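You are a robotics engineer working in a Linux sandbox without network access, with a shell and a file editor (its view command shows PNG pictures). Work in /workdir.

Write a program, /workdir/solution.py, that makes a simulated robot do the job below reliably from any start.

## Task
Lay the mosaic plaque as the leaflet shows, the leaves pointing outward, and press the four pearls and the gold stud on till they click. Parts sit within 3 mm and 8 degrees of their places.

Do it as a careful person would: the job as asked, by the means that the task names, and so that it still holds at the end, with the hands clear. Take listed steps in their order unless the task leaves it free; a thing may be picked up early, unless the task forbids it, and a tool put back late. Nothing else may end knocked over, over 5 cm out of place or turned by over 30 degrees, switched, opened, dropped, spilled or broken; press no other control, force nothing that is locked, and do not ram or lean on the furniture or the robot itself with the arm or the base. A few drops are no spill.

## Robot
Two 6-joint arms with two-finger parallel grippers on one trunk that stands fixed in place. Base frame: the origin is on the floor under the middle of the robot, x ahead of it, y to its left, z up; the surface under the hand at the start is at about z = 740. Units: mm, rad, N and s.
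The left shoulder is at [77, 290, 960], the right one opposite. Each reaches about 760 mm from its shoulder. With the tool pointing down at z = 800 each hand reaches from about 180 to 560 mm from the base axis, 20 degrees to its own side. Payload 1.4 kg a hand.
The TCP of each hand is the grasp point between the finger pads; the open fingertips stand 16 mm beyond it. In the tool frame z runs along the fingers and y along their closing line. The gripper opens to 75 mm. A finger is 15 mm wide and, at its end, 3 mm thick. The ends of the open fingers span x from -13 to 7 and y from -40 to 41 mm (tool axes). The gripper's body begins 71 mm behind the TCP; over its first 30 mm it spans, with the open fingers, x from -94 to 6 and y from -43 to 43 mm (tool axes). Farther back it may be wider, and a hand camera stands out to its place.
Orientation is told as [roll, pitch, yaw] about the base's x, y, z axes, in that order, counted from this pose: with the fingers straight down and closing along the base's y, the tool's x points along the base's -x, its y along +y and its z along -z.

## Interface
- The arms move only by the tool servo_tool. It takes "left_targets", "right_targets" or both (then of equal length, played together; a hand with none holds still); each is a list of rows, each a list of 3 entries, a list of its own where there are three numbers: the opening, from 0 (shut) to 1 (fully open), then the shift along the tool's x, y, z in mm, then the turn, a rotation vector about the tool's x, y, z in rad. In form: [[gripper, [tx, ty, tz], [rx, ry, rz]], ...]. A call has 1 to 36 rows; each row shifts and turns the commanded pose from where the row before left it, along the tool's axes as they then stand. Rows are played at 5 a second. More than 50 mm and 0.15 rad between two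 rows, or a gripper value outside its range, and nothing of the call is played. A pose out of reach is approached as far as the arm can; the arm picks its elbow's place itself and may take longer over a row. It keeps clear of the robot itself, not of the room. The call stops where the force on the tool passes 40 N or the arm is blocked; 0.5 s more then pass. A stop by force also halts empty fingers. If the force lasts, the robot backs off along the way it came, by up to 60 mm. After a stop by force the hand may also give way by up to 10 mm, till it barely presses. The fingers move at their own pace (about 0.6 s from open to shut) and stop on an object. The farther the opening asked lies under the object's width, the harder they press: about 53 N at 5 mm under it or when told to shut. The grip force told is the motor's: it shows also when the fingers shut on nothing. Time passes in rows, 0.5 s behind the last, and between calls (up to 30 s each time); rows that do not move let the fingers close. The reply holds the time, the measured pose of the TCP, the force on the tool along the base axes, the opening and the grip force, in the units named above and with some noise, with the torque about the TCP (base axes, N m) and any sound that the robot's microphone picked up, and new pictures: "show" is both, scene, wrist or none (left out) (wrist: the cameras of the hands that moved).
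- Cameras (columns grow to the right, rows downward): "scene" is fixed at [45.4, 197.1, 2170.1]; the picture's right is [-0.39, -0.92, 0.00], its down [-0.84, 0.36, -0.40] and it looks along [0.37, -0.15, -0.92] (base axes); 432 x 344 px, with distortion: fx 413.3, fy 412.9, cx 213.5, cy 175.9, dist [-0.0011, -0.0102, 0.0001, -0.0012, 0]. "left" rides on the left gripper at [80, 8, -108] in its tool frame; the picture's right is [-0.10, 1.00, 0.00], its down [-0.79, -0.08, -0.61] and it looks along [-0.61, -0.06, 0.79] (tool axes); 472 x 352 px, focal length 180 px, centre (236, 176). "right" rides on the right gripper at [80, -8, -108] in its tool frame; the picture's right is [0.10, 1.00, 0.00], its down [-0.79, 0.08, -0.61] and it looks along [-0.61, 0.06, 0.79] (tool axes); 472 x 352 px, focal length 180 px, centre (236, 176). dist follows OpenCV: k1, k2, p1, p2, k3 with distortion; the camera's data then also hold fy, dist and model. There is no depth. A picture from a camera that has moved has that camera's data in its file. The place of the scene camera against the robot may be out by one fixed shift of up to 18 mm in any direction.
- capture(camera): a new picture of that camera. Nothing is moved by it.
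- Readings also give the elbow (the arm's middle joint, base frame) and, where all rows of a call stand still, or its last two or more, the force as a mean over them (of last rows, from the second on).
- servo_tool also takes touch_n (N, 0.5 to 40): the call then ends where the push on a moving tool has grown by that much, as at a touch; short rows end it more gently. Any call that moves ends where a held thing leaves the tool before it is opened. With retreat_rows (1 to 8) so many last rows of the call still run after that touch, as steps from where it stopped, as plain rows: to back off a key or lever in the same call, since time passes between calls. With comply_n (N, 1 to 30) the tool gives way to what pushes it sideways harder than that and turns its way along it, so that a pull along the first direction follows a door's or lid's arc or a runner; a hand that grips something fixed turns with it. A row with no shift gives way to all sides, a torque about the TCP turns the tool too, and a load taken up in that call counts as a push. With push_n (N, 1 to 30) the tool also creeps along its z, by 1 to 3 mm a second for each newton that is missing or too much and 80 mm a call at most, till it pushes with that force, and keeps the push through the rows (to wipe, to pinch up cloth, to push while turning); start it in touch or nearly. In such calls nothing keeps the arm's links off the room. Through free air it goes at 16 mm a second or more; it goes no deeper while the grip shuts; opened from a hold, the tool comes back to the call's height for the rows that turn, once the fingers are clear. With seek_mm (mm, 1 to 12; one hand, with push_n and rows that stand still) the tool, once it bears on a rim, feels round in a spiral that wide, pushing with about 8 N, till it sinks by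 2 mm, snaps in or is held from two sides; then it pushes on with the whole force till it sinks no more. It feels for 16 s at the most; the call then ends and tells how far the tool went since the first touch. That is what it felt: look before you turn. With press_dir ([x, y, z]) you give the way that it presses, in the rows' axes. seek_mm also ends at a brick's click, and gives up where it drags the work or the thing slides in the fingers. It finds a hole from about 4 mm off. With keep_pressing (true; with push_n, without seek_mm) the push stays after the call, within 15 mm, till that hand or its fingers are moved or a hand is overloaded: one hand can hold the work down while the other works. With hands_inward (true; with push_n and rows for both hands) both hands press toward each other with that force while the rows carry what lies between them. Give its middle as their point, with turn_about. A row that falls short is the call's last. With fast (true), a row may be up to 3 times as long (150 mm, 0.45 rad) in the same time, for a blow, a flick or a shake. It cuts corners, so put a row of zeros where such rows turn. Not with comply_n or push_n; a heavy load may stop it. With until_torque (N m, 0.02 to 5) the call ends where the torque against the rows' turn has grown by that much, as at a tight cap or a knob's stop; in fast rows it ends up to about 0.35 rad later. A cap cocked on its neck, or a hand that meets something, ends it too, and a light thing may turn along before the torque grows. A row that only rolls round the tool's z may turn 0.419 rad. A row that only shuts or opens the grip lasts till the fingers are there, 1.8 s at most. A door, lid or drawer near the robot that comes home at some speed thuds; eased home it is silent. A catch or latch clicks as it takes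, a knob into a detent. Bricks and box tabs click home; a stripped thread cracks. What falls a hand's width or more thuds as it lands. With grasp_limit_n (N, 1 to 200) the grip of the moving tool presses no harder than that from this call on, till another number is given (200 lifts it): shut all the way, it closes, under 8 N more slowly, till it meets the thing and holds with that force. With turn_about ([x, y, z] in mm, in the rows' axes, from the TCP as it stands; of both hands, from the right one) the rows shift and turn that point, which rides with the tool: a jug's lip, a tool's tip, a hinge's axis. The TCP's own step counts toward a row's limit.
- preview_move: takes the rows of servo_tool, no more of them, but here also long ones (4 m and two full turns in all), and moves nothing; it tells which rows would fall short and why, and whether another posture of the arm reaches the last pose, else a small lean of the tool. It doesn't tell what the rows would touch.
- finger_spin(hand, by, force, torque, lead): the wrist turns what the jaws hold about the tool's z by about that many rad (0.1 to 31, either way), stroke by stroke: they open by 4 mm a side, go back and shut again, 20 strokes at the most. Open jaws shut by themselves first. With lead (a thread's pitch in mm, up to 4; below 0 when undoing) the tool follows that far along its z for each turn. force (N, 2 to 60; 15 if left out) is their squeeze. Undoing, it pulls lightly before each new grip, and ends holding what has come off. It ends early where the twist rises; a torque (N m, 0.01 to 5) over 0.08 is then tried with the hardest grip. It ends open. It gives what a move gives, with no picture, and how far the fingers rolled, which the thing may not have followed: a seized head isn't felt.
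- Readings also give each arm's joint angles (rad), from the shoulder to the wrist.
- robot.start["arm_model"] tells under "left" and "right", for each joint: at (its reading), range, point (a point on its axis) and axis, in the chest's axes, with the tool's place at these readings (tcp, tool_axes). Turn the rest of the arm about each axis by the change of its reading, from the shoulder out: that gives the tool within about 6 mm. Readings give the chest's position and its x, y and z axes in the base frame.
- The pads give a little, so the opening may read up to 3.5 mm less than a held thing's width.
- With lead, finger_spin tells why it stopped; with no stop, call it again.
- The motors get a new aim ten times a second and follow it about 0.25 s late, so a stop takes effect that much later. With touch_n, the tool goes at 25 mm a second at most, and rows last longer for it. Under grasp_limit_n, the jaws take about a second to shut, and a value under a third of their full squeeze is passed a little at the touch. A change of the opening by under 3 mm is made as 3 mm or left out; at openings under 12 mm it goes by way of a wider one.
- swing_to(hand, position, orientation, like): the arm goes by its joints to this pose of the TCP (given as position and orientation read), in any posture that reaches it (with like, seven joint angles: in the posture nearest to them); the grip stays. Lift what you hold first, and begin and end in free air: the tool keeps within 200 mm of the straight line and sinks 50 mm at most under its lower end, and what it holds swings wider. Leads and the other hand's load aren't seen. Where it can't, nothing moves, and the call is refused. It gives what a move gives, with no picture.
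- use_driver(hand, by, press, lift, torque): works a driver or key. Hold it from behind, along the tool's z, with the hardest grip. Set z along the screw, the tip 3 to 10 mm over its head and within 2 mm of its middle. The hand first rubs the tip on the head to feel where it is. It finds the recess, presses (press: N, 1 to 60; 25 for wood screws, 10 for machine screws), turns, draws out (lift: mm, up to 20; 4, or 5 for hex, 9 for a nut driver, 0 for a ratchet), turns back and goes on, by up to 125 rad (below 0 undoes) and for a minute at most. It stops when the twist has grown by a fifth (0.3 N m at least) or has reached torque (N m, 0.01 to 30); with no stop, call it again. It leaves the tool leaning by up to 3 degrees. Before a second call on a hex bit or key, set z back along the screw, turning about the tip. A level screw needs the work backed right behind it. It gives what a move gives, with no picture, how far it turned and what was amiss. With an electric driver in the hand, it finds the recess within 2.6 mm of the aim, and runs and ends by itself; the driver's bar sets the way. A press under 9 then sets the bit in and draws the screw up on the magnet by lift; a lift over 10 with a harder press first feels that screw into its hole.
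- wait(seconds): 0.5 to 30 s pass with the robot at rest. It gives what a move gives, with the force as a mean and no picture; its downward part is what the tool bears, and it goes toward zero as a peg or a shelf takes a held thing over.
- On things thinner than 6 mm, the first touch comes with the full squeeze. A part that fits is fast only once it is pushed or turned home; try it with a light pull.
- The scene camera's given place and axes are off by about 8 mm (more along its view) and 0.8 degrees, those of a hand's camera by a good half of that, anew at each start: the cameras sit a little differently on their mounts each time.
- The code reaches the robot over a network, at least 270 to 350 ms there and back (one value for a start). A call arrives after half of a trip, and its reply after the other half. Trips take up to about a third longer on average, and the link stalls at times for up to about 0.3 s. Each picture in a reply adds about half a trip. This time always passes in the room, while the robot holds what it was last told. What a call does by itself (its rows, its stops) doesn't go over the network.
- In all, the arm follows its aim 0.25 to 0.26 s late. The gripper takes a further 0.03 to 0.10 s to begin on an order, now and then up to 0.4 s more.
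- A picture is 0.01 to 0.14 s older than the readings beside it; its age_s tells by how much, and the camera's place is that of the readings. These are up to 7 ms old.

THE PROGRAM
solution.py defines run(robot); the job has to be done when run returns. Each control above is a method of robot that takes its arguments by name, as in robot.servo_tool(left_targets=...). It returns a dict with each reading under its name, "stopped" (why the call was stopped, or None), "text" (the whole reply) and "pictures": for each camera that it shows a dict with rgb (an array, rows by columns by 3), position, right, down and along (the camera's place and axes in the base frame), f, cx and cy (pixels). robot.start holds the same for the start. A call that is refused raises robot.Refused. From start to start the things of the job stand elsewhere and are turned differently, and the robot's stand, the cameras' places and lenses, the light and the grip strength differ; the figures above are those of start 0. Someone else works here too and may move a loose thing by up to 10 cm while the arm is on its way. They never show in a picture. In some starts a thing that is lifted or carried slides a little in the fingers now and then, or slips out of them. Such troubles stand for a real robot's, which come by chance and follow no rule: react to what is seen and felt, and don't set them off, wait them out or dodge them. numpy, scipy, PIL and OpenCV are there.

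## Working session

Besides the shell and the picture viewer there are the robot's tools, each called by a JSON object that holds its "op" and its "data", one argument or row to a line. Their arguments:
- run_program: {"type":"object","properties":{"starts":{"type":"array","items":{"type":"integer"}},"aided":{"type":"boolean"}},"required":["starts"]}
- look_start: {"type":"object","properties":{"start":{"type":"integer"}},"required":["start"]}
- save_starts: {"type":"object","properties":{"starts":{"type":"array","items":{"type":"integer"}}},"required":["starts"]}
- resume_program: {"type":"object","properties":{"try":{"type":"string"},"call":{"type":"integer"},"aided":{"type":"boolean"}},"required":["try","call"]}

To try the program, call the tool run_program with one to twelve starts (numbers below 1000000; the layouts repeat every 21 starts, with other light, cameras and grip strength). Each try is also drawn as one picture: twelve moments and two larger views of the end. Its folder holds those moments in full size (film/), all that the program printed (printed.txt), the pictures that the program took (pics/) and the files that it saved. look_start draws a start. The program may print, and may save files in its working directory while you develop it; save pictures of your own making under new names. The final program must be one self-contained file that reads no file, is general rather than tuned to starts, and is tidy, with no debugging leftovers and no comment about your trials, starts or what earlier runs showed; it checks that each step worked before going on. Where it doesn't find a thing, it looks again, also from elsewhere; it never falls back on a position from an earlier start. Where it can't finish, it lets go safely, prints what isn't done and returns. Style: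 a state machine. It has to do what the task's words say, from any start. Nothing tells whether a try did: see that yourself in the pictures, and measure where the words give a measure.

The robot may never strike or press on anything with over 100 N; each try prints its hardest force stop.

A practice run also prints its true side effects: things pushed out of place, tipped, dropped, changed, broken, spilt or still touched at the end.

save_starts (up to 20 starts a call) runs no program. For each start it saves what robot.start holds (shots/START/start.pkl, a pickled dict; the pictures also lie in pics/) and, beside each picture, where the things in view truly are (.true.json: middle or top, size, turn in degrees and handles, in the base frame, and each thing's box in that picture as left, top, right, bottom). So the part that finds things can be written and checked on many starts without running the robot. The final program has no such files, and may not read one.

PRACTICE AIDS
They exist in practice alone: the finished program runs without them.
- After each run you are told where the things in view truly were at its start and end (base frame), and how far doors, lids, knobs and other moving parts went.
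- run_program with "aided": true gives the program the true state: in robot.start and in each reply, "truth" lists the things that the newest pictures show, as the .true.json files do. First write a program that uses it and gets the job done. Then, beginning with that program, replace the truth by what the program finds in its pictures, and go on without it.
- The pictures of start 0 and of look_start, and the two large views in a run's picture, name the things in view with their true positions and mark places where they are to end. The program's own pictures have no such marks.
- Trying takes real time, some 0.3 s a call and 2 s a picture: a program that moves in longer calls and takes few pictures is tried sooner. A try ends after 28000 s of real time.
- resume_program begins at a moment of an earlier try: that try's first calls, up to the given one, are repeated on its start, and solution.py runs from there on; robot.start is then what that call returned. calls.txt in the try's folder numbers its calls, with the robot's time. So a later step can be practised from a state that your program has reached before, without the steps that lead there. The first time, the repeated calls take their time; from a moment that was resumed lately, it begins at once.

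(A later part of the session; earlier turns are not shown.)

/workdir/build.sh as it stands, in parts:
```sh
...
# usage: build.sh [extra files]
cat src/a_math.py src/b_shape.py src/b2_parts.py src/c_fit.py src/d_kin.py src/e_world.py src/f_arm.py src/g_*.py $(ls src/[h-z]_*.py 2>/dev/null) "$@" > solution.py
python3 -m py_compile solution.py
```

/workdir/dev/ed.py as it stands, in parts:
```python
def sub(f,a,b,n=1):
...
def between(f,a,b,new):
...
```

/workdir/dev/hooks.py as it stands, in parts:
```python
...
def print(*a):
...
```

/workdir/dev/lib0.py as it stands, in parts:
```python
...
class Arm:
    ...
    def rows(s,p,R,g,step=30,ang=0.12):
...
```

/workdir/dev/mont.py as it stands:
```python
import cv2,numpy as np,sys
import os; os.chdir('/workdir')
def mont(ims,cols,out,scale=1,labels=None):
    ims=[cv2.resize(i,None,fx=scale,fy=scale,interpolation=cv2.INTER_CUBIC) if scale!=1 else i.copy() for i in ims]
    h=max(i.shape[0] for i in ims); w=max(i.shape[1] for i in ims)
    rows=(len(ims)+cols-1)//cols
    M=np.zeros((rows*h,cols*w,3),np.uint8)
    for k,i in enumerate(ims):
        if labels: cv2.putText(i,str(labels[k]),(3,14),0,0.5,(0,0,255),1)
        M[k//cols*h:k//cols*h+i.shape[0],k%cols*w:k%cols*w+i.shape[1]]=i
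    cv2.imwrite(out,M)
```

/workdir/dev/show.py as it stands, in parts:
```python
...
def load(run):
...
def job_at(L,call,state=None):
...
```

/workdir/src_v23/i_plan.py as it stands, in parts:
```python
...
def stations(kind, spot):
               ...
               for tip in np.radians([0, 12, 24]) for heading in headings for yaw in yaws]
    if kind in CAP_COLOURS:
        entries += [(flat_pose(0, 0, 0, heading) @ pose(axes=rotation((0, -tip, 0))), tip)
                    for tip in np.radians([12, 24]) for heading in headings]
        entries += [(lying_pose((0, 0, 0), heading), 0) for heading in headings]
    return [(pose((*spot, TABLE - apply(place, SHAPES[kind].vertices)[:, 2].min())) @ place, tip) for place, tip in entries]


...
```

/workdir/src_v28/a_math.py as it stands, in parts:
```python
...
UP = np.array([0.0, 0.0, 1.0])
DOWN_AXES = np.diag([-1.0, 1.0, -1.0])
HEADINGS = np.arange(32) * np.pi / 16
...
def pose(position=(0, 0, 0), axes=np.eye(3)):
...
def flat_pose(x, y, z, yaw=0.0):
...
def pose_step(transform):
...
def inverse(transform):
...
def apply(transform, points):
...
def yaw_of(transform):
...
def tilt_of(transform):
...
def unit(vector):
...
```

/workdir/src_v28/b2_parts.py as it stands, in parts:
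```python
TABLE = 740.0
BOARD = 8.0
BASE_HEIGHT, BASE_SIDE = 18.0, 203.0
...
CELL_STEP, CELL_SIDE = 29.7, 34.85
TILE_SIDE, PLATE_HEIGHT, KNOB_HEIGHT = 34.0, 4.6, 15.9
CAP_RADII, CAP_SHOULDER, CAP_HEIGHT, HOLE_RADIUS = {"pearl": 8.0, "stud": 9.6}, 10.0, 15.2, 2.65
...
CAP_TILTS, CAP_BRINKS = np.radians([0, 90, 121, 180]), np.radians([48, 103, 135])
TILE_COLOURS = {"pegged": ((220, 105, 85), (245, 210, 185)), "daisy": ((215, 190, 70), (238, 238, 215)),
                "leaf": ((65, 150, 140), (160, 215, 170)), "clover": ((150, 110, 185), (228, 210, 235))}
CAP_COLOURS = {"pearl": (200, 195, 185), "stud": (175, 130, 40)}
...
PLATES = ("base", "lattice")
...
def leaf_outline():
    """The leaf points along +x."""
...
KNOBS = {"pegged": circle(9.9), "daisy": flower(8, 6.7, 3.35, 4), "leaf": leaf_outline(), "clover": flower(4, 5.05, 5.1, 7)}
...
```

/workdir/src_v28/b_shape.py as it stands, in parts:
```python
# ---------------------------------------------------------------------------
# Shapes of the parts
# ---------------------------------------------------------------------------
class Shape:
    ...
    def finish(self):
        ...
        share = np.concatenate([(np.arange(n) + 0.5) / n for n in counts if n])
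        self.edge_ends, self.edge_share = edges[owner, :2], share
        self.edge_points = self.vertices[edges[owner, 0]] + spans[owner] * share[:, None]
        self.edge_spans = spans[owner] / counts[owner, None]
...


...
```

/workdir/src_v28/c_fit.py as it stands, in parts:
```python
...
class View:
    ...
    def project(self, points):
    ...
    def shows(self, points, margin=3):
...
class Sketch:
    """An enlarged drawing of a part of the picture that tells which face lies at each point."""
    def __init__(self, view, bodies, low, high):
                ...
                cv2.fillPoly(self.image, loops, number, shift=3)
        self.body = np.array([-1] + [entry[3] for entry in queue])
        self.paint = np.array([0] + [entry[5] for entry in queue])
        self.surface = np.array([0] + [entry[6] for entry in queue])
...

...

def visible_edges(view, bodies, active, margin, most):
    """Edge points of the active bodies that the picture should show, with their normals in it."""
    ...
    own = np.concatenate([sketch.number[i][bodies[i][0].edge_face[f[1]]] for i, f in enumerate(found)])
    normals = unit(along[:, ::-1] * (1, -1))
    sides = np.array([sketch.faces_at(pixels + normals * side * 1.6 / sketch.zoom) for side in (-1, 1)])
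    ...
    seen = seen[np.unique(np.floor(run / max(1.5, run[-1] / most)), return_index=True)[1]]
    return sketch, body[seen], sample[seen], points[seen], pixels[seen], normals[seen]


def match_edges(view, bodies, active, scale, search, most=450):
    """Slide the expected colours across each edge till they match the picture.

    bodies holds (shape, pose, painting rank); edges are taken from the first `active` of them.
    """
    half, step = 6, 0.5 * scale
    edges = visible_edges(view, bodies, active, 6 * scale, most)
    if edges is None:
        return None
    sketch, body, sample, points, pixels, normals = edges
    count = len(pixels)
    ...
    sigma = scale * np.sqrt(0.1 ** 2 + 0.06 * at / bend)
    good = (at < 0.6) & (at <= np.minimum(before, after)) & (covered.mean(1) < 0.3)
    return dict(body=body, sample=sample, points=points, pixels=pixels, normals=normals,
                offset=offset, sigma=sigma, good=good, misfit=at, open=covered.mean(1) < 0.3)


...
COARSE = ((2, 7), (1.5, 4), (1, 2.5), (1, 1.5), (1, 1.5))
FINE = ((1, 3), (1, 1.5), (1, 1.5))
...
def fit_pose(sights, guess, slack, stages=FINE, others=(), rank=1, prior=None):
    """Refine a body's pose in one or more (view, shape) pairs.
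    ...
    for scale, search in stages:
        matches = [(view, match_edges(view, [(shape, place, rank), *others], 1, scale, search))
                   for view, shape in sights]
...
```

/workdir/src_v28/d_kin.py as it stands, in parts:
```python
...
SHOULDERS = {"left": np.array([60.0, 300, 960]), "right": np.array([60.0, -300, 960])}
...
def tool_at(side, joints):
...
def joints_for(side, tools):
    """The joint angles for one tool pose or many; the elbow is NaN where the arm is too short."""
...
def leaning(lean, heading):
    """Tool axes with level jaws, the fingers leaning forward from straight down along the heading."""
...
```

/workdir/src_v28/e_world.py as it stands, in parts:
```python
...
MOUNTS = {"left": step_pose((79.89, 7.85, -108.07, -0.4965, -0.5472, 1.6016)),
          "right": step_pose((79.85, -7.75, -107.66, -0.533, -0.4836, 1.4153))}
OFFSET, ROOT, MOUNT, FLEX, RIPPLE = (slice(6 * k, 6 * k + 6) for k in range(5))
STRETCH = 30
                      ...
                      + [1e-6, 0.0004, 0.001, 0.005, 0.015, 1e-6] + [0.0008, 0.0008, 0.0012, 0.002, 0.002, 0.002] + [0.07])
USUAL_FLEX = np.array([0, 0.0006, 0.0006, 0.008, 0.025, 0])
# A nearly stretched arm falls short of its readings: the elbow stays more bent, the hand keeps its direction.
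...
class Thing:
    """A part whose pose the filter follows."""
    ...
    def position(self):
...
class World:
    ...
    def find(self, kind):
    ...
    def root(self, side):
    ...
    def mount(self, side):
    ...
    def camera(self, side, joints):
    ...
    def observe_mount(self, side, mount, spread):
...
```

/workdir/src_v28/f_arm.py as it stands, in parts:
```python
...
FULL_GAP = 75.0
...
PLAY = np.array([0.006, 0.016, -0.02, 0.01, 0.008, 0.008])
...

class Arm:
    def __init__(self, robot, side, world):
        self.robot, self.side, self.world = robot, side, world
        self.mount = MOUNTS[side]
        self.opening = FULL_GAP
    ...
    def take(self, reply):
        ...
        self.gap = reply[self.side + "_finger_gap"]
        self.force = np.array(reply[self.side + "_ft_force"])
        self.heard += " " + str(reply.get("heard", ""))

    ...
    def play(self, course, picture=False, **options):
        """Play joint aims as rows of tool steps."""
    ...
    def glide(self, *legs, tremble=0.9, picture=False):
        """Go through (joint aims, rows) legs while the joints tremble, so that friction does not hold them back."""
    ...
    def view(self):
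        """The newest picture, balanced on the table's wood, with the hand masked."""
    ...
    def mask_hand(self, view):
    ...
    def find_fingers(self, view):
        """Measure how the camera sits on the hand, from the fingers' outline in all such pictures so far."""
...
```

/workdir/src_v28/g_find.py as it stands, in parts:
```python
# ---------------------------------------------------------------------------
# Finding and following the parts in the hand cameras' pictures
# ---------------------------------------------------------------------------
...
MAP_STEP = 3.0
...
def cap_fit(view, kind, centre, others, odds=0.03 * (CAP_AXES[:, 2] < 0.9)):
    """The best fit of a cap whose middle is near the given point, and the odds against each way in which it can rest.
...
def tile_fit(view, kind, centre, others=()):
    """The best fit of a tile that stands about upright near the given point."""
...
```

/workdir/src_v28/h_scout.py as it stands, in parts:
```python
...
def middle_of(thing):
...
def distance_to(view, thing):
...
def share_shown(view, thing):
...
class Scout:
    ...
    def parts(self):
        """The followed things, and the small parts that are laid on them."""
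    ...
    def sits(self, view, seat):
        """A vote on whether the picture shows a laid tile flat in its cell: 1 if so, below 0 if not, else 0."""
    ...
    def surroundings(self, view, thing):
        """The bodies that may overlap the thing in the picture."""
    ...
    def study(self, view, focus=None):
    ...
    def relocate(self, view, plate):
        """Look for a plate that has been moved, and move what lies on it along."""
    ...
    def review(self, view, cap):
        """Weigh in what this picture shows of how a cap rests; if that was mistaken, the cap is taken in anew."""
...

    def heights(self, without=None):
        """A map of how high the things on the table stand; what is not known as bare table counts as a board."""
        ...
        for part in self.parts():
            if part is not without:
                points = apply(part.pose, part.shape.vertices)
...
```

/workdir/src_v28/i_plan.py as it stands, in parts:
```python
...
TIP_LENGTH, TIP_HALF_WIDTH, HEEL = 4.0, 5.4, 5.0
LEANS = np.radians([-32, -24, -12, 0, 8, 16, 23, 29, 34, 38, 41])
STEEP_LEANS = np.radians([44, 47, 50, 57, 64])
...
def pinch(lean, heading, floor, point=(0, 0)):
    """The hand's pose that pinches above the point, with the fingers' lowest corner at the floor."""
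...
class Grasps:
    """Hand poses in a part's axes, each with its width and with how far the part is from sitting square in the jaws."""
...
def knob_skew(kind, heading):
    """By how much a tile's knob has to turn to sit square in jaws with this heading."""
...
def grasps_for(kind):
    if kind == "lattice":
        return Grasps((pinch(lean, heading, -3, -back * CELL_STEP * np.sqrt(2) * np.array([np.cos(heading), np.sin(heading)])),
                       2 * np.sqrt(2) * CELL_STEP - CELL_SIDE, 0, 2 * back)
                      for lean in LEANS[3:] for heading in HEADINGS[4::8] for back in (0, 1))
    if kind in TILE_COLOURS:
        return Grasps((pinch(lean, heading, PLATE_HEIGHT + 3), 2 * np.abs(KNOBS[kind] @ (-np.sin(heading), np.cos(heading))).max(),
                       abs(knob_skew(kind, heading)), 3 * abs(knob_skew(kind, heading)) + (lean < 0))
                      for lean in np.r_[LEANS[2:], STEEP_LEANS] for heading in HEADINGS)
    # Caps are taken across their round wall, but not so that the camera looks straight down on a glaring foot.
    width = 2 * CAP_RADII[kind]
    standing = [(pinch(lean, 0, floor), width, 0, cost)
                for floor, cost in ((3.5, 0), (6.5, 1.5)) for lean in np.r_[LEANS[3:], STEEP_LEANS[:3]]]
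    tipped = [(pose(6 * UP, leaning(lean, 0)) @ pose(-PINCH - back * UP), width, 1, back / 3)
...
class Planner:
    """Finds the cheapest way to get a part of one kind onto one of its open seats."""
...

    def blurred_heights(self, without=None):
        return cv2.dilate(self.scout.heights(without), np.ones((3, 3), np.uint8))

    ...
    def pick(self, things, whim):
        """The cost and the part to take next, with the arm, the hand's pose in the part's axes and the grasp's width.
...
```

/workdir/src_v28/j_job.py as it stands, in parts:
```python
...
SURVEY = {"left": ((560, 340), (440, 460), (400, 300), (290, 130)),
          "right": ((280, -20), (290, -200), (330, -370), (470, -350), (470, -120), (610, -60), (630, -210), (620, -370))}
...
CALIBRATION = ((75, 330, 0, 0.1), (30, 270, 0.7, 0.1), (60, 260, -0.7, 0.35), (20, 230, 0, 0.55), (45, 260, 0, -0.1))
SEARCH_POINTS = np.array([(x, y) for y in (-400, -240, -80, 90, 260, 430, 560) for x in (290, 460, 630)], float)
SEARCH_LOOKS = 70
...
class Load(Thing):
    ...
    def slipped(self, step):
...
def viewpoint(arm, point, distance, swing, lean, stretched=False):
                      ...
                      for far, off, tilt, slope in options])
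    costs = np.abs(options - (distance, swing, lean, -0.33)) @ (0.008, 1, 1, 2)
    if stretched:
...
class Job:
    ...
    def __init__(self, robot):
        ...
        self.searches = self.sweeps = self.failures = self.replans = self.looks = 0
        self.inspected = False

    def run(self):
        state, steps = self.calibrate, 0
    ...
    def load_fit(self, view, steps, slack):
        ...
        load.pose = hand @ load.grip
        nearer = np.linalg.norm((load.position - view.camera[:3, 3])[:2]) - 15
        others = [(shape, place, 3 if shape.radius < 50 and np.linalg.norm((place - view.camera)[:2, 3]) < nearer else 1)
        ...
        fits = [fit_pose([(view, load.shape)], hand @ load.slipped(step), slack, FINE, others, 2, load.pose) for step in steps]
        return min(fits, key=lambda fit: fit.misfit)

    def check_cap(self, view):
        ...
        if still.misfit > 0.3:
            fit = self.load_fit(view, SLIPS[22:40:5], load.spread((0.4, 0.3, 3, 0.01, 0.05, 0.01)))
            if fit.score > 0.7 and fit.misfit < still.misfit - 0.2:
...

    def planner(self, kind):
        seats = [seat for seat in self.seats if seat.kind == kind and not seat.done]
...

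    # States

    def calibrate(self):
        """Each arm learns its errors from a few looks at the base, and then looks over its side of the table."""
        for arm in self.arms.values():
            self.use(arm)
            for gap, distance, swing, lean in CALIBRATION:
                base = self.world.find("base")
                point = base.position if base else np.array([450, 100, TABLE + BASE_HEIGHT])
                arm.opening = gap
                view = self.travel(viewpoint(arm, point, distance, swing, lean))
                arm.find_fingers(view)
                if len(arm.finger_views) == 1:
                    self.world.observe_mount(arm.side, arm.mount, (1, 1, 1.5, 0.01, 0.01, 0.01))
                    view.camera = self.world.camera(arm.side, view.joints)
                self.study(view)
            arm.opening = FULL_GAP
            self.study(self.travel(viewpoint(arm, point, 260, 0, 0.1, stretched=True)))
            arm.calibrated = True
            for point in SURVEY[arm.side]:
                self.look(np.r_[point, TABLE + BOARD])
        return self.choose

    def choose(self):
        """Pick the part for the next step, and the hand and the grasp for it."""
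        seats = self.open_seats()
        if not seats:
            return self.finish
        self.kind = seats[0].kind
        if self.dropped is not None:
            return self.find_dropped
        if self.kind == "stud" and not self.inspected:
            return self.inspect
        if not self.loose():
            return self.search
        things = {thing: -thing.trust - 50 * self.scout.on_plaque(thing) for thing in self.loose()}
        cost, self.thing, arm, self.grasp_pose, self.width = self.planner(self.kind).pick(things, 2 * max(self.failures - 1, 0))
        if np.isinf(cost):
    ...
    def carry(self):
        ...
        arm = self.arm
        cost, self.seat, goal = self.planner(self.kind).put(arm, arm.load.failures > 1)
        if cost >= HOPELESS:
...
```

```bash
cd /workdir; cat dev/ed.py; cat dev/show.py | head -40; cat dev/t97.py; grep -n "glide(" src/*.py; for f in src/*.py; do awk -v f=$f 'length($0)>120{print f":"NR": "$0}' $f; done
```

```text
def sub(f,a,b,n=1):
    f=f if '/' in f else '/workdir/src/'+f
    s=open(f).read(); assert a in s,(f,a[:80]); open(f,'w').write(s.replace(a,b,n))
def between(f,a,b,new):
    f=f if '/' in f else '/workdir/src/'+f
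    s=open(f).read(); i=s.index(a); j=s.index(b,i+1) if b else len(s); open(f,'w').write(s[:i]+new+s[j:])
# usage: show.py run [first last step] [zoom] [crop]   -> v/a.png overlays of logged views
from c2 import *
def load(run):
    import glob
    d=sorted(glob.glob(f'/workdir/runs/*{run}'))[-1]; return pickle.load(open(d+'/log.pkl','rb'))
class FakeArm(Arm):
    def __init__(s,side,mount): s.side,s.mount=side,mount
def view_of(L,e):
    r=L['calls'][e['call']-1][2]; v=View(r['pictures'][e['side']],e['camera'],e['tint']); v.gap=e['gap']; v.arm=FakeArm(e['side'],e['mount']); v.arm.mask_hand(v); v.reply=r; v.hand=e['camera']@inverse(e['mount']); return v
def bodies_of(v,e):
    B=[(SHAPES[k],P,1) for k,P,_ in e['parts']]
    if e['load']: B.append((SHAPES[e['load'][0]],v.hand@e['load'][1],2))
    return B
def sheet(L,calls,z=1.5,crop=0,cols=None,draw=True,out='v/a.png'):
    ims=[];lab=[]
    for e in L['views']:
        if e['call'] in calls:
            v=view_of(L,e); B=bodies_of(v,e) if draw else []
            im=overlay(v,B,z,crop=crop,at=apply(v.hand,[8,0,18])) if crop else overlay(v,B,z)[int(112*z):]
            ims.append(im); lab.append('%d %s %s'%(e['call'],e['side'][0],e['state']))
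    mont(ims,cols or max(1,1600//ims[0].shape[1]),out,1,lab)
if __name__=='__main__':
    a=sys.argv; calls=eval('np.r_['+a[2]+']')
    sheet(load(a[1]),calls,float(a[3]) if len(a)>3 else 1.1,int(a[4]) if len(a)>4 else 0,draw=len(a)<6)
def job_at(L,call,state=None):
    import zlib,io,c2
    data=[s for s in L['states'] if s[0]==call and s[2] and state in (None,s[1])][-1][2]; st=L['calls'][call-1][2]
    class U(pickle.Unpickler):
        def persistent_load(s,k): return getattr(c2,k[6:]) if k.startswith('class ') else {'robot':Stub(st),'none':None,'covered':COVERED_BASE,'reply':st,**SHAPES}[k]
    return U(io.BytesIO(zlib.decompress(data))).load()
# planner choices at all choose states of some runs -> /tmp/plans_X.pkl
from show import *
from multiprocessing import Pool
def one(r):
    L=load(r); out=[]
    for s in L['states']:
        if s[1]=='choose' and s[2] and (r!='026_start2' or s[0]==72):
            j=job_at(L,s[0],'choose'); seats=j.open_seats()
            if not seats: continue
            j.kind=seats[0].kind
            if not j.loose(): continue
            things={t:-t.trust-50*j.scout.on_plaque(t) for t in j.loose()}
            c,t,a,g,w=j.planner(j.kind).pick(things,0); h=t.pose@g
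            out.append((r,s[0],j.kind,a.side[0],round(float(c),1),t.position.round(),round(np.degrees(np.arccos(-h[2,2]))),round(np.degrees(yaw_of(h))),round(apply(h,PINCH)[2]-t.position[2],1)))
    return out
if __name__=='__main__':
    with Pool(2) as p: R=sum(p.map(one,['026_start2','025_start25','025_start31','025_start34','025_start40','025_start27'],1),[])
    pickle.dump(R,open('/tmp/plans_%s.pkl'%sys.argv[1],'wb'))
    if len(sys.argv)>2:
        A=pickle.load(open('/tmp/plans_%s.pkl'%sys.argv[2],'rb')); print(len(A))
        for a,b in zip(A,R):
            if a[6:]!=b[6:] or abs(a[4]-b[4])>1: print(*a,'->',*b[3:])
src/f_arm.py:138:    def glide(self, *legs, tremble=0.9, picture=False):
src/j_job.py:444:        arm.glide((arm.joints_for(self.seated(rim + 1.5, centre, yaw)), 3), (pushing(rim - 0.5), 4), *spiral,
src/j_job.py:457:            arm.glide((arm.bearing(self.seated(), -force * UP), 4), tremble=0.3)
src/j_job.py:458:        arm.glide((arm.bearing(self.seated(), -3 * UP), 5), tremble=0)
src/j_job.py:516:        arm.glide((arm.bearing(self.station, -2 * UP), 8))
src/b2_parts.py:58: KNOBS = {"pegged": circle(9.9), "daisy": flower(8, 6.7, 3.35, 4), "leaf": leaf_outline(), "clover": flower(4, 5.05, 5.1, 7)}
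src/b2_parts.py:105:     return np.array([[[(x, side * (gap / 2 + y), z) for x, y in ((near, inner), (near, outer), (far, outer), (far, inner))]
src/c_fit.py:110:     covered = cv2.dilate(cv2.resize(sketch.image, view.size, interpolation=cv2.INTER_NEAREST), np.ones((3, 3), np.uint8))
src/c_fit.py:188:             prior = nominal * np.clip(np.sum(nominal * right, 0) / (np.sum(nominal * (normal @ nominal), 0) + 1), 0.4, 2)
src/d_kin.py:61:     return pose(reply[side + "_position"], Rotation.from_euler("xyz", reply[side + "_orientation"]).as_matrix() @ DOWN_AXES)
src/e_world.py:12:                       + [1e-6, 0.0004, 0.001, 0.005, 0.015, 1e-6] + [0.0008, 0.0008, 0.0012, 0.002, 0.002, 0.002] + [0.07])
src/e_world.py:59:             # In the middle of its reach a hand is about where it is read; there the left one defines the filter's frame.
src/e_world.py:116:         return joints_for(side, inverse(self.root(side)) @ cameras @ inverse(self.mount(side))) - self.errors[side][OFFSET]
src/e_world.py:209:             rest = *np.cross(axes[:, 2] * axes[2, 2], UP)[:2], height + CAP_HEIGHT * (axes[2, 2] < 0) - thing.position[2]
src/f_arm.py:13: HAND_HULL = np.array([(0, 28, 10), (0, -28, 10), (80, 0, -108), (-94, 43, -80), (-94, -43, -80), (0, 43, -75), (0, -43, -75)])
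src/f_arm.py:128:             miss = np.linalg.norm(pose_step(inverse(tool_at(self.side, self.aim)) @ tool_at(self.side, self.joints))[:3])
src/f_arm.py:144:         swings = tremble * (-1.0) ** np.arange(len(course)) * np.minimum(np.arange(len(course))[::-1] - 1, 4).clip(0) / 4
src/f_arm.py:187:         fit = fit_pose(self.finger_views, np.eye(4), (3, 3, 3, 0.006, 0.006, 0.006), ((3, 16), (3, 9), (2, 6)) + COARSE[1:])
src/g_find.py:26:         cv2.fillPoly(pattern, [np.round((o[:, 1::-1] / MAP_STEP + 55) * 8).astype(np.int32) for o in outlines], value, shift=3)
src/g_find.py:53:     blur = 0.25 * distance / view.focal / (BASE_SIDE if thing.kind in PLATES else 14 if thing.kind in CAP_COLOURS else 40)
src/g_find.py:82:     mask = (((hue - hues[0]) % 360 <= hues[1] - hues[0]) & (saturation >= saturations[0]) & (saturation <= saturations[1])
src/g_find.py:126: CAP_RESTS = [(tilt, heading) for tilt in CAP_TILTS for heading in (np.arange(10) * np.pi / 5 if 0 < tilt < np.pi else [0])]
src/g_find.py:158:     fits = [fit_pose(sights, flat_pose(*centre - 4 * UP, yaw), slack, COARSE[:3], others) for yaw in np.radians([0, 30, 60])]
src/h_scout.py:50:         if self.world.find(seat.carrier).last_view is not view or share_shown(view, tile) < 0.55 or distance_to(view, tile) > 260:
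src/h_scout.py:65:             return unit(middle_of(part) - view.camera[:3, 3]), np.arcsin(min(part.shape.radius / distance_to(view, part), 1))
src/h_scout.py:120:         """A small part that lies flat lies either on the table or on a board; the filter is told once it is plain which."""
src/h_scout.py:140:         if fit.score < (0.6 if self.laid else 0.8) or fit.count < 110 or share_shown(view, Thing(plate.kind, fit.pose)) < 0.55:
src/h_scout.py:142:         return fit.pose @ flat_pose(0, 0, 0, np.round((yaw_of(plate.pose) - yaw_of(fit.pose)) / (np.pi / 2)) * np.pi / 2)
src/h_scout.py:149:         shift = flat_pose(*guess[:2, 3], plate.position[2], yaw_of(guess)) @ inverse(flat_pose(*plate.position, yaw_of(plate.pose)))
src/h_scout.py:177:         fit, odds = cap_fit(view, kind, point, others) if kind in CAP_COLOURS else (tile_fit(view, kind, point, others), None)
src/h_scout.py:243:                 tops += [points[part.shape.loops[face][0]] for face in np.flatnonzero(part.shape.normals @ part.pose[2, :3] > 0.3)]
src/i_plan.py:41:         return Grasps((pinch(lean, heading, -3, -back * CELL_STEP * np.sqrt(2) * np.array([np.cos(heading), np.sin(heading)])),
src/i_plan.py:45:         return Grasps((pinch(lean, heading, PLATE_HEIGHT + 3), 2 * np.abs(KNOBS[kind] @ (-np.sin(heading), np.cos(heading))).max(),
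src/i_plan.py:80:     """For parts let go in these poses: which of the rest poses each takes, and how near it comes to toppling (1 if it does)."""
src/i_plan.py:93:     fingers = np.concatenate([rings[:, 0], rings[:, 0, 2:] - (HEEL, 0, 0), rings[:, :2].mean(1), rings[:, 1], rings[:, 2]], 1)
src/i_plan.py:199:         """The cost and the best goal for the part in hand: a seat and a turn on it, or else a hand pose on the table."""
src/j_job.py:10:           "right": ((280, -20), (290, -200), (330, -370), (470, -350), (470, -120), (610, -60), (630, -210), (620, -370))}
src/j_job.py:22: NUDGES = np.array([(0, 0, 0, 0, 0, 0), (1, 0, 0.8, 0, 0, 0), (-1, 0, -0.8, 0, 0, 0), (0, 0, 0, 0, 0, 0.04), (0, 0, 0, 0, 0, -0.04)])
src/j_job.py:23: SLIPS = np.array([(x, 0, z, 0, turn, 0) for x in (-4, 0, 4) for z in (-2.5, 0, 2.5, 5) for turn in (-0.3, -0.15, 0, 0.15, 0.3)])
src/j_job.py:25: SPIRAL = np.minimum(np.arange(1, 20) / 14, 1)[:, None] * np.c_[np.cos(0.8 * np.arange(1, 20)), np.sin(0.8 * np.arange(1, 20))]
src/j_job.py:82:     options = np.array(np.meshgrid(distance * np.array([1, 1.15, 1.35, 1.6]), swing + np.array([0, -0.3, 0.3, -0.6, 0.6, -1, 1]),
src/j_job.py:84:     hands = np.array([pose(point, leaning(tilt, bearing + off)) @ pose(-apply(arm.mount, far * unit(np.array([0, slope, 1]))))
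src/j_job.py:144:         above = [self.over(hand, ceiling - self.lowest(hand)) for hand in (start, goal) if self.lowest(hand) < ceiling - 3]
src/j_job.py:150:         hands = np.array([arm.from_polar(arm.polar(hand) + (0, shift, height, 0, 0, 0)) for shift in (0, -8, 8, -16, 16, -30)])
src/j_job.py:172:         others = [(shape, place, 3 if shape.radius < 50 and np.linalg.norm((place - view.camera)[:2, 3]) < nearer else 1)
src/j_job.py:174:         fits = [fit_pose([(view, load.shape)], hand @ load.slipped(step), slack, FINE, others, 2, load.pose) for step in steps]
src/j_job.py:211:             return Load(self.kind, grip, gap, self.thing.presumed or (self.kind in CAP_COLOURS and tilt_of(self.thing.pose) > 0.25))
src/j_job.py:250:         return min(self.arms.values(), key=lambda arm: np.linalg.norm(point - SHOULDERS[arm.side]) - 80 * (arm is self.arm))
src/j_job.py:298:         cost, self.thing, arm, self.grasp_pose, self.width = self.planner(self.kind).pick(things, 2 * max(self.failures - 1, 0))
src/j_job.py:330:             point, distance = np.r_[points[self.sweeps % len(points)], TABLE + BOARD], 300 if self.kind == "lattice" else 225
src/j_job.py:335:         again = [lead for kind, lead in self.scout.leads[known:] if kind == "pearl" and np.linalg.norm(lead - point) < 10]
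src/j_job.py:357:         if self.replans < 4 and thing.odds is not None and thing in self.world.things and self.scout.review(view, thing):
src/j_job.py:418:         """Lower the part with a light, trembling hand, again and again till it sinks below the rim that could stop it."""
src/j_job.py:489:         """Look at laid tiles from several sides till each is seen flat in its cell; one that is not has to be laid anew."""
```

```bash
cd /workdir; cat dev/c2.py | head -50
```

```text
import os
os.environ['OMP_NUM_THREADS']='1';os.environ['OPENBLAS_NUM_THREADS']='1'
import sys,pickle,time,glob,json
sys.path.insert(0,'/workdir/dev')
from mont import mont
from plot import plot
for f in sorted(glob.glob('/workdir/src/*.py'),key=lambda f:f.replace('b2_','b_z')): exec(compile(open(f).read(),f,'exec'))
np.set_printoptions(precision=2,suppress=True,linewidth=200)
class Stub:
    def __init__(s,start): s.start=start
def overlay(v,bodies,z=3,active=None,crop=None,at=None):
    im=cv2.resize(v.rgb[:,:,::-1].clip(0,255).astype(np.uint8),None,fx=z,fy=z,interpolation=cv2.INTER_CUBIC)
    m=match_edges(v,bodies,active or len(bodies),1,1.5,3000) if bodies else None
    if m is not None:
        for p,g,o in zip(m['pixels'],m['good'],m['offset']):
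            cv2.circle(im,tuple(np.round(((p+.5)*z-.5)*4).astype(int)),3,(0,255,0) if g and abs(o)<.7 else (255,0,0),-1,cv2.LINE_AA,2)
    if crop:
        c=v.project(bodies[0][1][:3,3]+[0,0,6] if at is None else at)*z; im=cv2.getRectSubPix(im,(crop,crop),tuple(np.clip(c,0,np.array(im.shape[1::-1])-1)))
    return cv2.rotate(im,cv2.ROTATE_180)
def true_things(start):
    out={}
    for f in glob.glob(f'/workdir/shots/{start%21}/pics/*.true.json'):
        for t in json.load(open(f))['things']: out[(t['name'],tuple(t['centre']))]=t
    return list(out.values())
```

```bash
cd /workdir/dev; cat > t98.py <<'E'
# regression: scout.study on the view after each choose state, and the planner; t98.py NAME [OTHER]
from show import *
from multiprocessing import Pool
def one(r):
    L=load(r); out=[]
    for s in [s for s in L['states'] if s[1]=='choose' and s[2]][::2]:
        j=job_at(L,s[0],'choose'); es=[e for e in L['views'] if e['call']>s[0]]
        if not es: continue
        e=es[0]; arm=j.arms[e['side']]; arm.take(L['calls'][e['call']-1][2]); v=arm.view(); j.scout.study(v)
        row=[t.pose.ravel() for t in j.world.things]+[[j.scout.sits(v,seat) for seat in list(j.scout.laid) if seat.kind in TILE_COLOURS]]+[j.scout.heights().sum()]
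        for t in j.world.things:
            if t.kind in PLATES: row.append([j.scout.relocate(v,t)]); row.append(t.pose.ravel())
        seats=j.open_seats()
        if seats:
            j.kind=seats[0].kind
            if j.loose():
                c,t,a,g,w=j.planner(j.kind).pick({t:-t.trust for t in j.loose()},0); row+=[c,g.ravel(),w]
                row.append(viewpoint(a,t.position,200,.3,.1).ravel())
        out.append(np.hstack(row))
    return out
if __name__=='__main__':
    with Pool(2) as p: R=sum(p.map(one,['028_start2','028_start18'],1),[])
    pickle.dump(R,open('/tmp/reg_%s.pkl'%sys.argv[1],'wb')); print(len(R))
    if len(sys.argv)>2:
        A=pickle.load(open('/tmp/reg_%s.pkl'%sys.argv[2],'rb'))
        print([float('%.1e'%np.abs(a-b).max()) if a.shape==b.shape else 'shape' for a,b in zip(A,R)])
E
time python3 t98.py old
```

```text
88
real	0m56.368s
user	1m24.032s
sys	0m0.641s
```

```bash
cd /workdir/dev; cat > p1.py <<'E'
from ed import *
RULE = '# ' + '-' * 75 + '\n'
def header(t): return '\n\n' + RULE + '# ' + t + '\n' + RULE + '\n'
def top(f, text):
    p = '/workdir/src/' + f; s = open(p).read(); open(p, 'w').write(text + s.lstrip('\n'))

# a_math
top('a_math.py', '''"""Lays the mosaic plaque: lattice, pearls, pegged tile, daisies, leaves, clovers and the gold stud.

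The parts are found by fitting their shapes to the hand cameras' pictures. One filter follows their poses together
with the errors of both arms. Each part is picked, lowered into its seat with a light hand (pearls and stud are then
pressed till they click), and checked. The state machine is the class Job, at the end of the file.
"""

''')
# b_shape
top('b_shape.py', '\n\n')
sub('b_shape.py', '# Shapes of the parts', '# Shapes made of coloured faces')
sub('b_shape.py', '        self.edge_ends, self.edge_share = edges[owner, :2], share\n', '')
s = open('/workdir/src/b_shape.py').read(); open('/workdir/src/b_shape.py', 'w').write(s.rstrip('\n') + '\n')
# b2_parts
top('b2_parts.py', header('The parts and the fingers'))
sub('b2_parts.py', '"leaf": leaf_outline(), "clover"', '"leaf": leaf_outline(),\n         "clover"')
sub('b2_parts.py', '''    return np.array([[[(x, side * (gap / 2 + y), z) for x, y in ((near, inner), (near, outer), (far, outer), (far, inner))]
''', '''    return np.array([[[(x, side * (gap / 2 + y), z)
                       for x, y in ((near, inner), (near, outer), (far, outer), (far, inner))]
''')
# c_fit
top('c_fit.py', '\n\n')
sub('c_fit.py', '        self.body = np.array([-1] + [entry[3] for entry in queue])\n', '')
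sub('c_fit.py', '''    covered = cv2.dilate(cv2.resize(sketch.image, view.size, interpolation=cv2.INTER_NEAREST), np.ones((3, 3), np.uint8))
    view = copy.copy(view)
    view.hidden = view.hidden | (covered > 0)
''', '''    covered = cv2.resize(sketch.image, view.size, interpolation=cv2.INTER_NEAREST)
    view = copy.copy(view)
    view.hidden = view.hidden | (cv2.dilate(covered, np.ones((3, 3), np.uint8)) > 0)
''')
between('c_fit.py', 'def visible_edges', '    normals = unit(along', '''def visible_edges(view, bodies, margin, most):
    """Edge points of the first body that the picture should show, with their pixels and their normals in it."""
    shape, place, _ = bodies[0]
    points = apply(place, shape.edge_points)
    chosen = np.flatnonzero(view.shows(points))
    if len(chosen) < 6:
        return None
    points = points[chosen]
    pixels = view.project(points)
    along = (view.project(points + shape.edge_spans[chosen] @ place[:3, :3].T * 0.1) - pixels) * 10
    sketch = Sketch(view, bodies, pixels.min(0) - margin, pixels.max(0) + margin)
    own = sketch.number[0][shape.edge_face[chosen]]
''')
sub('c_fit.py', 'return sketch, body[seen], sample[seen], points[seen]', 'return sketch, points[seen]')
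sub('c_fit.py', 'def match_edges(view, bodies, active, scale,', 'def match_edges(view, bodies, scale,')
sub('c_fit.py', 'edges are taken from the first `active` of them.', 'the edges are those of the first one.')
sub('c_fit.py', 'visible_edges(view, bodies, active, 6 * scale, most)', 'visible_edges(view, bodies, 6 * scale, most)')
sub('c_fit.py', 'sketch, body, sample, points, pixels, normals = edges', 'sketch, points, pixels, normals = edges')
sub('c_fit.py', '''            prior = nominal * np.clip(np.sum(nominal * right, 0) / (np.sum(nominal * (normal @ nominal), 0) + 1), 0.4, 2)
''', '''            gain = np.sum(nominal * right, 0) / (np.sum(nominal * (normal @ nominal), 0) + 1)
            prior = nominal * np.clip(gain, 0.4, 2)
''')
sub('c_fit.py', '''    return dict(body=body, sample=sample, points=points, pixels=pixels, normals=normals,
                offset=offset, sigma=sigma, good=good, misfit=at, open=covered.mean(1) < 0.3)''',
    '''    return dict(points=points, normals=normals, offset=offset, sigma=sigma, good=good, misfit=at, open=exposed)''')
sub('c_fit.py', '''    good = (at < 0.6) & (at <= np.minimum(before, after)) & (covered.mean(1) < 0.3)
''', '''    exposed = covered.mean(1) < 0.3
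    good = (at < 0.6) & (at <= np.minimum(before, after)) & exposed
''')
sub('c_fit.py', '*others], 1, scale, search))', '*others], scale, search))')
s = open('/workdir/src/c_fit.py').read(); open('/workdir/src/c_fit.py', 'w').write(s.rstrip('\n') + '\n')
# d_kin
top('d_kin.py', '\n\n')
sub('d_kin.py', '''    return pose(reply[side + "_position"], Rotation.from_euler("xyz", reply[side + "_orientation"]).as_matrix() @ DOWN_AXES)''',
'''    turn = Rotation.from_euler("xyz", reply[side + "_orientation"]).as_matrix()
    return pose(reply[side + "_position"], turn @ DOWN_AXES)''')
# e_world
between('e_world.py', 'OFFSET, ROOT, MOUNT', 'USUAL_FLEX', '''# An arm's errors: its joints' zeros, its shoulder's and its camera's pose, its joints' give under their load,
# what else varies with posture, and its shortfall when stretched.
OFFSET, ROOT, MOUNT, FLEX, RIPPLE = (slice(6 * k, 6 * k + 6) for k in range(5))
STRETCH = 30
ARM_SPREAD = np.array([0.05] * 6 + [22, 22, 15, 0.02, 0.02, 1e-6] + [4, 4, 5, 0.008, 0.008, 0.008]
                      + [1e-6, 0.0004, 0.001, 0.005, 0.015, 1e-6] + [0.0008, 0.0008, 0.0012, 0.002, 0.002, 0.002]
                      + [0.07])
''')
sub('e_world.py', "there the left one defines the filter's frame.", "there the left one sets the frame.")
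sub('e_world.py', '''        return joints_for(side, inverse(self.root(side)) @ cameras @ inverse(self.mount(side))) - self.errors[side][OFFSET]
''', '''        tools = inverse(self.root(side)) @ cameras @ inverse(self.mount(side))
        return joints_for(side, tools) - self.errors[side][OFFSET]
''')
sub('e_world.py', '''            rest = *np.cross(axes[:, 2] * axes[2, 2], UP)[:2], height + CAP_HEIGHT * (axes[2, 2] < 0) - thing.position[2]
''', '''            origin = height + CAP_HEIGHT * (axes[2, 2] < 0)
            rest = *np.cross(axes[:, 2] * axes[2, 2], UP)[:2], origin - thing.position[2]
''')
# f_arm
sub('f_arm.py', '(-94, -43, -80), (0, 43, -75)', '(-94, -43, -80),\n                      (0, 43, -75)')
sub('f_arm.py', '        self.force = np.array(reply[self.side + "_ft_force"])\n', '')
sub('f_arm.py', '''            miss = np.linalg.norm(pose_step(inverse(tool_at(self.side, self.aim)) @ tool_at(self.side, self.joints))[:3])
''', '''            miss = np.linalg.norm((tool_at(self.side, self.aim) - tool_at(self.side, self.joints))[:3, 3])
''')
sub('f_arm.py', 'def glide(self, *legs, tremble=0.9, picture=False):', 'def glide(self, *legs, tremble=0.9):')
sub('f_arm.py', '''        swings = tremble * (-1.0) ** np.arange(len(course)) * np.minimum(np.arange(len(course))[::-1] - 1, 4).clip(0) / 4
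        self.play(list(course + np.outer(swings, PLAY))[1:], picture)
        return self.view() if picture else None
''', '''        rows = np.arange(len(course))
        swings = tremble * (-1.0) ** rows * np.clip(rows[::-1] - 1, 0, 4) / 4
        self.play(list(course + np.outer(swings, PLAY))[1:])
''')
sub('f_arm.py', '''        fit = fit_pose(self.finger_views, np.eye(4), (3, 3, 3, 0.006, 0.006, 0.006), ((3, 16), (3, 9), (2, 6)) + COARSE[1:])
        self.mount = inverse(fit.pose) @ MOUNTS[self.side]
        self.mask_hand(view)
        return fit
''', '''        stages = ((3, 16), (3, 9), (2, 6)) + COARSE[1:]
        fit = fit_pose(self.finger_views, np.eye(4), (3, 3, 3, 0.006, 0.006, 0.006), stages)
        self.mount = inverse(fit.pose) @ MOUNTS[self.side]
        self.mask_hand(view)
''')
sub('f_arm.py', '''class Arm:
''', '''class Arm:
    """One arm, with its gripper, its camera and the part that it holds."""

''')
# g_find
sub('g_find.py', "# Finding and following the parts in the hand cameras' pictures", "# Finding the parts in the hand cameras' pictures")
sub('g_find.py', '''        cv2.fillPoly(pattern, [np.round((o[:, 1::-1] / MAP_STEP + 55) * 8).astype(np.int32) for o in outlines], value, shift=3)
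''', '''        corners = [np.round((outline[:, 1::-1] / MAP_STEP + 55) * 8).astype(np.int32) for outline in outlines]
        cv2.fillPoly(pattern, corners, value, shift=3)
''')
sub('g_find.py', '''    blur = 0.25 * distance / view.focal / (BASE_SIDE if thing.kind in PLATES else 14 if thing.kind in CAP_COLOURS else 40)
''', '''    size = BASE_SIDE if thing.kind in PLATES else 14 if thing.kind in CAP_COLOURS else 40
    blur = 0.25 * distance / view.focal / size
''')
sub('g_find.py', '''(saturation >= saturations[0]) & (saturation <= saturations[1])
            & (value''', '''(saturation >= saturations[0])
            & (saturation <= saturations[1]) & (value''')
sub('g_find.py', 'for tilt in CAP_TILTS for heading in (np.arange(10)', 'for tilt in CAP_TILTS\n             for heading in (np.arange(10)')
sub('g_find.py', 'COARSE[:3], others) for yaw in', 'COARSE[:3], others)\n            for yaw in')
# h_scout
top('h_scout.py', header('Keeping track of what lies on the table'))
sub('h_scout.py', '''        if self.world.find(seat.carrier).last_view is not view or share_shown(view, tile) < 0.55 or distance_to(view, tile) > 260:
''', '''        if (self.world.find(seat.carrier).last_view is not view or share_shown(view, tile) < 0.55
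                or distance_to(view, tile) > 260):
''')
sub('h_scout.py', '''            return unit(middle_of(part) - view.camera[:3, 3]), np.arcsin(min(part.shape.radius / distance_to(view, part), 1))
''', '''            angle = np.arcsin(min(part.shape.radius / distance_to(view, part), 1))
            return unit(middle_of(part) - view.camera[:3, 3]), angle
''')
sub('h_scout.py', 'A small part that lies flat lies either on the table or on a board; the filter is told once it is plain which.',
    'A small part lies either on the table or on a board; the filter is told once it is plain which.')
sub('h_scout.py', '''        if fit.score < (0.6 if self.laid else 0.8) or fit.count < 110 or share_shown(view, Thing(plate.kind, fit.pose)) < 0.55:
            return None
        return fit.pose @ flat_pose(0, 0, 0, np.round((yaw_of(plate.pose) - yaw_of(fit.pose)) / (np.pi / 2)) * np.pi / 2)
''', '''        if (fit.score < (0.6 if self.laid else 0.8) or fit.count < 110
                or share_shown(view, Thing(plate.kind, fit.pose)) < 0.55):
            return None
        quarters = np.round((yaw_of(plate.pose) - yaw_of(fit.pose)) / (np.pi / 2))
        return fit.pose @ flat_pose(0, 0, 0, quarters * np.pi / 2)
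''')
sub('h_scout.py', '''        shift = flat_pose(*guess[:2, 3], plate.position[2], yaw_of(guess)) @ inverse(flat_pose(*plate.position, yaw_of(plate.pose)))
''', '''        before = flat_pose(*plate.position, yaw_of(plate.pose))
        shift = flat_pose(*guess[:2, 3], plate.position[2], yaw_of(guess)) @ inverse(before)
''')
sub('h_scout.py', '''        fit, odds = cap_fit(view, kind, point, others) if kind in CAP_COLOURS else (tile_fit(view, kind, point, others), None)
''', '''        if kind in CAP_COLOURS:
            fit, odds = cap_fit(view, kind, point, others)
        else:
            fit, odds = tile_fit(view, kind, point, others), None
''')
sub('h_scout.py', '''                tops += [points[part.shape.loops[face][0]] for face in np.flatnonzero(part.shape.normals @ part.pose[2, :3] > 0.3)]
''', '''                upward = np.flatnonzero(part.shape.normals @ part.pose[2, :3] > 0.3)
                tops += [points[part.shape.loops[face][0]] for face in upward]
''')
sub('h_scout.py', 'def heights(self, without=None):', 'def heights(self, leaving_out=None):')
sub('h_scout.py', 'if part is not without:', 'if part is not leaving_out:')
# i_plan
sub('i_plan.py', '''    def blurred_heights(self, without=None):
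        return cv2.dilate(self.scout.heights(without),''', '''    def blurred_heights(self, leaving_out=None):
        return cv2.dilate(self.scout.heights(leaving_out),''')
between('i_plan.py', '''    if kind == "lattice":
        return Grasps(''', '    # Caps are taken', '''    if kind == "lattice":
        # The lattice is taken across the two bars on either side of a cell.
        pitch = CELL_STEP * np.sqrt(2)
        return Grasps((pinch(lean, heading, -3, -back * pitch * np.array([np.cos(heading), np.sin(heading)])),
                       2 * pitch - CELL_SIDE, 0, 2 * back)
                      for lean in LEANS[3:] for heading in HEADINGS[4::8] for back in (0, 1))
    if kind in TILE_COLOURS:
        return Grasps((pinch(lean, heading, PLATE_HEIGHT + 3),
                       2 * np.abs(KNOBS[kind] @ (-np.sin(heading), np.cos(heading))).max(),
                       abs(knob_skew(kind, heading)), 3 * abs(knob_skew(kind, heading)) + (lean < 0))
                      for lean in np.r_[LEANS[2:], STEEP_LEANS] for heading in HEADINGS)
''')
sub('i_plan.py', 'For parts let go in these poses: which of the rest poses each takes, and how near it comes to toppling (1 if it does).',
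    'For parts let go in these poses: which rest pose each takes, and how near it comes to toppling (1 if it does).')
sub('i_plan.py', '''    fingers = np.concatenate([rings[:, 0], rings[:, 0, 2:] - (HEEL, 0, 0), rings[:, :2].mean(1), rings[:, 1], rings[:, 2]], 1)
''', '''    heels = rings[:, 0, 2:] - (HEEL, 0, 0)
    fingers = np.concatenate([rings[:, 0], heels, rings[:, :2].mean(1), rings[:, 1], rings[:, 2]], 1)
''')
sub('i_plan.py', 'a seat and a turn on it, or else a hand pose on the table.', 'a seat and a turn on it, or a hand pose on the table.')
# j_job
sub('j_job.py', '(470, -120), (610, -60)', '(470, -120),\n                    (610, -60)')
sub('j_job.py', '(-1, 0, -0.8, 0, 0, 0), (0, 0, 0, 0, 0, 0.04)', '(-1, 0, -0.8, 0, 0, 0),\n                   (0, 0, 0, 0, 0, 0.04)')
sub('j_job.py', 'for x in (-4, 0, 4) for z in (-2.5, 0, 2.5, 5) for turn in (-0.3, -0.15, 0, 0.15, 0.3)])',
    'for x in (-4, 0, 4) for z in (-2.5, 0, 2.5, 5)\n                  for turn in (-0.3, -0.15, 0, 0.15, 0.3)])\nSLIDES = SLIPS[(SLIPS[:, 0] == 0) & (SLIPS[:, 4] == 0)]')
sub('j_job.py', 'SLIPS[22:40:5]', 'SLIDES')
sub('j_job.py', 'SPIRAL = np.minimum(np.arange(1, 20) / 14, 1)[:, None] * np.c_[np.cos(0.8 * np.arange(1, 20)), np.sin(0.8 * np.arange(1, 20))]',
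    'SPIRAL = np.array([min(k / 14, 1) * np.array([np.cos(0.8 * k), np.sin(0.8 * k)]) for k in range(1, 20)])')
between('j_job.py', '    options = np.array(np.meshgrid(', '    costs = np.abs(options', '''    distances, swings = distance * np.array([1, 1.15, 1.35, 1.6]), swing + np.array([0, -0.3, 0.3, -0.6, 0.6, -1, 1])
    leans, slopes = np.radians(np.arange(-30, 46, 5)), (-0.33, -0.5, -0.65)
    options = np.array(np.meshgrid(distances, swings, leans, slopes)).reshape(4, -1).T
    hands = np.array([pose(point, leaning(tilt, bearing + off))
                      @ pose(-apply(arm.mount, far * unit(np.array([0, slope, 1]))))
                      for far, off, tilt, slope in options])
''')
sub('j_job.py', 'self.lowest(hand)) for hand in (start, goal) if', 'self.lowest(hand))\n                 for hand in (start, goal) if')
sub('j_job.py', '0, 0, 0)) for shift in (0, -8, 8', '0, 0, 0))\n                          for shift in (0, -8, 8')
between('j_job.py', '        nearer = np.linalg.norm(', '        return min(fits, key=lambda fit: fit.misfit)', '''
        def rank(shape, place):
            """Small parts that stand between the camera and the load hide it."""
            lead = np.linalg.norm((load.pose - view.camera)[:2, 3]) - np.linalg.norm((place - view.camera)[:2, 3])
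            return 3 if shape.radius < 50 and lead > 15 else 1

        others = [(shape, place, rank(shape, place)) for shape, place, _ in self.scout.surroundings(view, load)]
        fits = [fit_pose([(view, load.shape)], hand @ load.slipped(step), slack, FINE, others, 2, load.pose)
                for step in steps]
''')
sub('j_job.py', '''            return Load(self.kind, grip, gap, self.thing.presumed or (self.kind in CAP_COLOURS and tilt_of(self.thing.pose) > 0.25))
''', '''            tipped = self.kind in CAP_COLOURS and tilt_of(self.thing.pose) > 0.25
            return Load(self.kind, grip, gap, tipped or self.thing.presumed)
''')
sub('j_job.py', 'return min(self.arms.values(), key=lambda arm: np.linalg.norm(point', 'return min(self.arms.values(),\n                   key=lambda arm: np.linalg.norm(point')
sub('j_job.py', '''        cost, self.thing, arm, self.grasp_pose, self.width = self.planner(self.kind).pick(things, 2 * max(self.failures - 1, 0))
''', '''        whim = 2 * max(self.failures - 1, 0)
        cost, self.thing, arm, self.grasp_pose, self.width = self.planner().pick(things, whim)
''')
between('j_job.py', '    def planner(self, kind):', '    # States', '''    def planner(self):
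        """Seats farther from the robot are filled first, so that the hand need not reach over laid parts."""
        seats = [seat for seat in self.seats if seat.kind == self.kind and not seat.done]
        for seat in seats:
            seat.delay = (700 - seat.pose[0, 3]) / 200
        return Planner(self.arms.values(), self.scout, self.kind, seats)

''')
sub('j_job.py', 'self.planner(self.kind).put', 'self.planner().put')
sub('j_job.py', '''            point, distance = np.r_[points[self.sweeps % len(points)], TABLE + BOARD], 300 if self.kind == "lattice" else 225
''', '''            point = np.r_[points[self.sweeps % len(points)], TABLE + BOARD]
            distance = 300 if self.kind == "lattice" else 225
''')
sub('j_job.py', 'in self.scout.leads[known:] if kind == "pearl" and', 'in self.scout.leads[known:]\n                 if kind == "pearl" and')
sub('j_job.py', '''        if self.replans < 4 and thing.odds is not None and thing in self.world.things and self.scout.review(view, thing):
''', '''        if (self.replans < 4 and thing.odds is not None and thing in self.world.things
                and self.scout.review(view, thing)):
''')
sub('j_job.py', 'Lower the part with a light, trembling hand, again and again till it sinks below the rim that could stop it.',
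    'Lower the part with a light, trembling hand, again and again till it sinks below the rim.')
sub('j_job.py', 'Look at laid tiles from several sides till each is seen flat in its cell; one that is not has to be laid anew.',
    'Look at laid tiles from several sides till each is seen flat in its cell; one that is not is laid anew.')

# calibration and survey go on after a mishap; a missing base is searched for
sub('j_job.py', 'SEARCH_POINTS = ', 'TABLE_MIDDLE = np.array([450, 100, TABLE + BASE_HEIGHT])\nSEARCH_POINTS = ')
between('j_job.py', '    def calibrate(self):', '        seats = self.open_seats()', '''    def calibrate(self):
        """An arm learns its errors from a few looks at the base, the last one from the end of its reach."""
        arm = next(arm for arm in self.arms.values() if not arm.calibrated)
        self.use(arm)
        lessons, base = self.lessons[arm.side], self.world.find("base")
        point = base.position if base else TABLE_MIDDLE
        if lessons:
            arm.opening, *look = lessons.pop(0)
            view = self.travel(viewpoint(arm, point, *look))
            arm.find_fingers(view)
            if len(arm.finger_views) == 1:
                self.world.observe_mount(arm.side, arm.mount, (1, 1, 1.5, 0.01, 0.01, 0.01))
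                view.camera = self.world.camera(arm.side, view.joints)
            self.study(view)
            return self.calibrate
        arm.opening, self.unsurveyed = FULL_GAP, list(SURVEY[arm.side])
        try:
            self.study(self.travel(viewpoint(arm, point, 260, 0, 0.1, stretched=True)))
        finally:
            arm.calibrated = True
        return self.survey

    def survey(self):
        """The arm looks over its side of the table."""
        while self.unsurveyed:
            self.look(np.r_[self.unsurveyed.pop(0), TABLE + BOARD])
        return self.choose

    def choose(self):
        """Pick the part for the next step, and the hand and the grasp for it."""
        if self.unsurveyed:
            return self.survey
        if not all(arm.calibrated for arm in self.arms.values()):
            return self.calibrate
''')
sub('j_job.py', '''        if not self.loose():
            return self.search''', '''        if not self.loose() or not self.world.find("base"):
            return self.search''')
sub('j_job.py', '''        self.inspected = False

''', '''        self.lessons, self.unsurveyed = {side: list(CALIBRATION) for side in SHOULDERS}, []
        self.inspected = False

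''')
sub('/workdir/dev/t98.py', 'j.planner(j.kind)', 'j.planner()')
sub('/workdir/dev/t97.py', 'j.planner(j.kind)', 'j.planner()')
sub('/workdir/dev/c2.py', "    m=match_edges(v,bodies,active or len(bodies),1,1.5,3000) if bodies else None\n    if m is not None:\n        for p,g,o in zip(m['pixels'],",
  "    for i in range(active or len(bodies)):\n        m=match_edges(v,[bodies[i]]+list(bodies[:i])+list(bodies[i+1:]),1,1.5,3000)\n        if m is None: continue\n        for p,g,o in zip(v.project(m['points']),")
E
python3 p1.py && cd .. && ./build.sh && awk 'length($0)>120{print NR": "$0}' solution.py; grep -n -B4 -A3 "^# ------" solution.py | grep -v "^--$" | head -0; python3 - <<'E'
import re
s=open('/workdir/solution.py').read()
print(len(re.findall(r'\n\n\n\n',s)), [m.start() for m in re.finditer(r'[^\n]\n\n?# -{20,}\n# \w',s)])
E
cd dev; time python3 t98.py new old
```

```text
0 [546]
88
[0.0, 0.0, 0.0, 0.0, 0.0, 0.0, 0.0, 0.0, 0.0, 0.0, 0.0, 0.0, 0.0, 0.0, 0.0, 0.0, 0.0, 0.0, 0.0, 0.0, 0.0, 0.0, 0.0, 0.0, 0.0, 0.0, 0.0, 0.0, 0.0, 0.0, 0.0, 0.0, 0.0, 0.0, 0.0, 0.0, 0.0, 0.0, 0.0, 0.0, 0.0, 0.0, 0.0, 0.0, 0.0, 0.0, 0.0, 0.0, 0.0, 0.0, 0.0, 0.0, 0.0, 0.0, 0.0, 0.0, 0.0, 0.0, 0.0, 0.0, 0.0, 0.0, 0.0, 0.0, 0.0, 0.0, 0.0, 0.0, 0.0, 0.0, 0.0, 0.0, 0.0, 0.0, 0.0, 0.0, 0.0, 0.0, 0.0, 0.0, 0.0, 0.0, 0.0, 0.0, 0.0, 0.0, 0.0, 0.0]
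real	0m58.474s
user	1m25.687s
sys	0m0.644s
```

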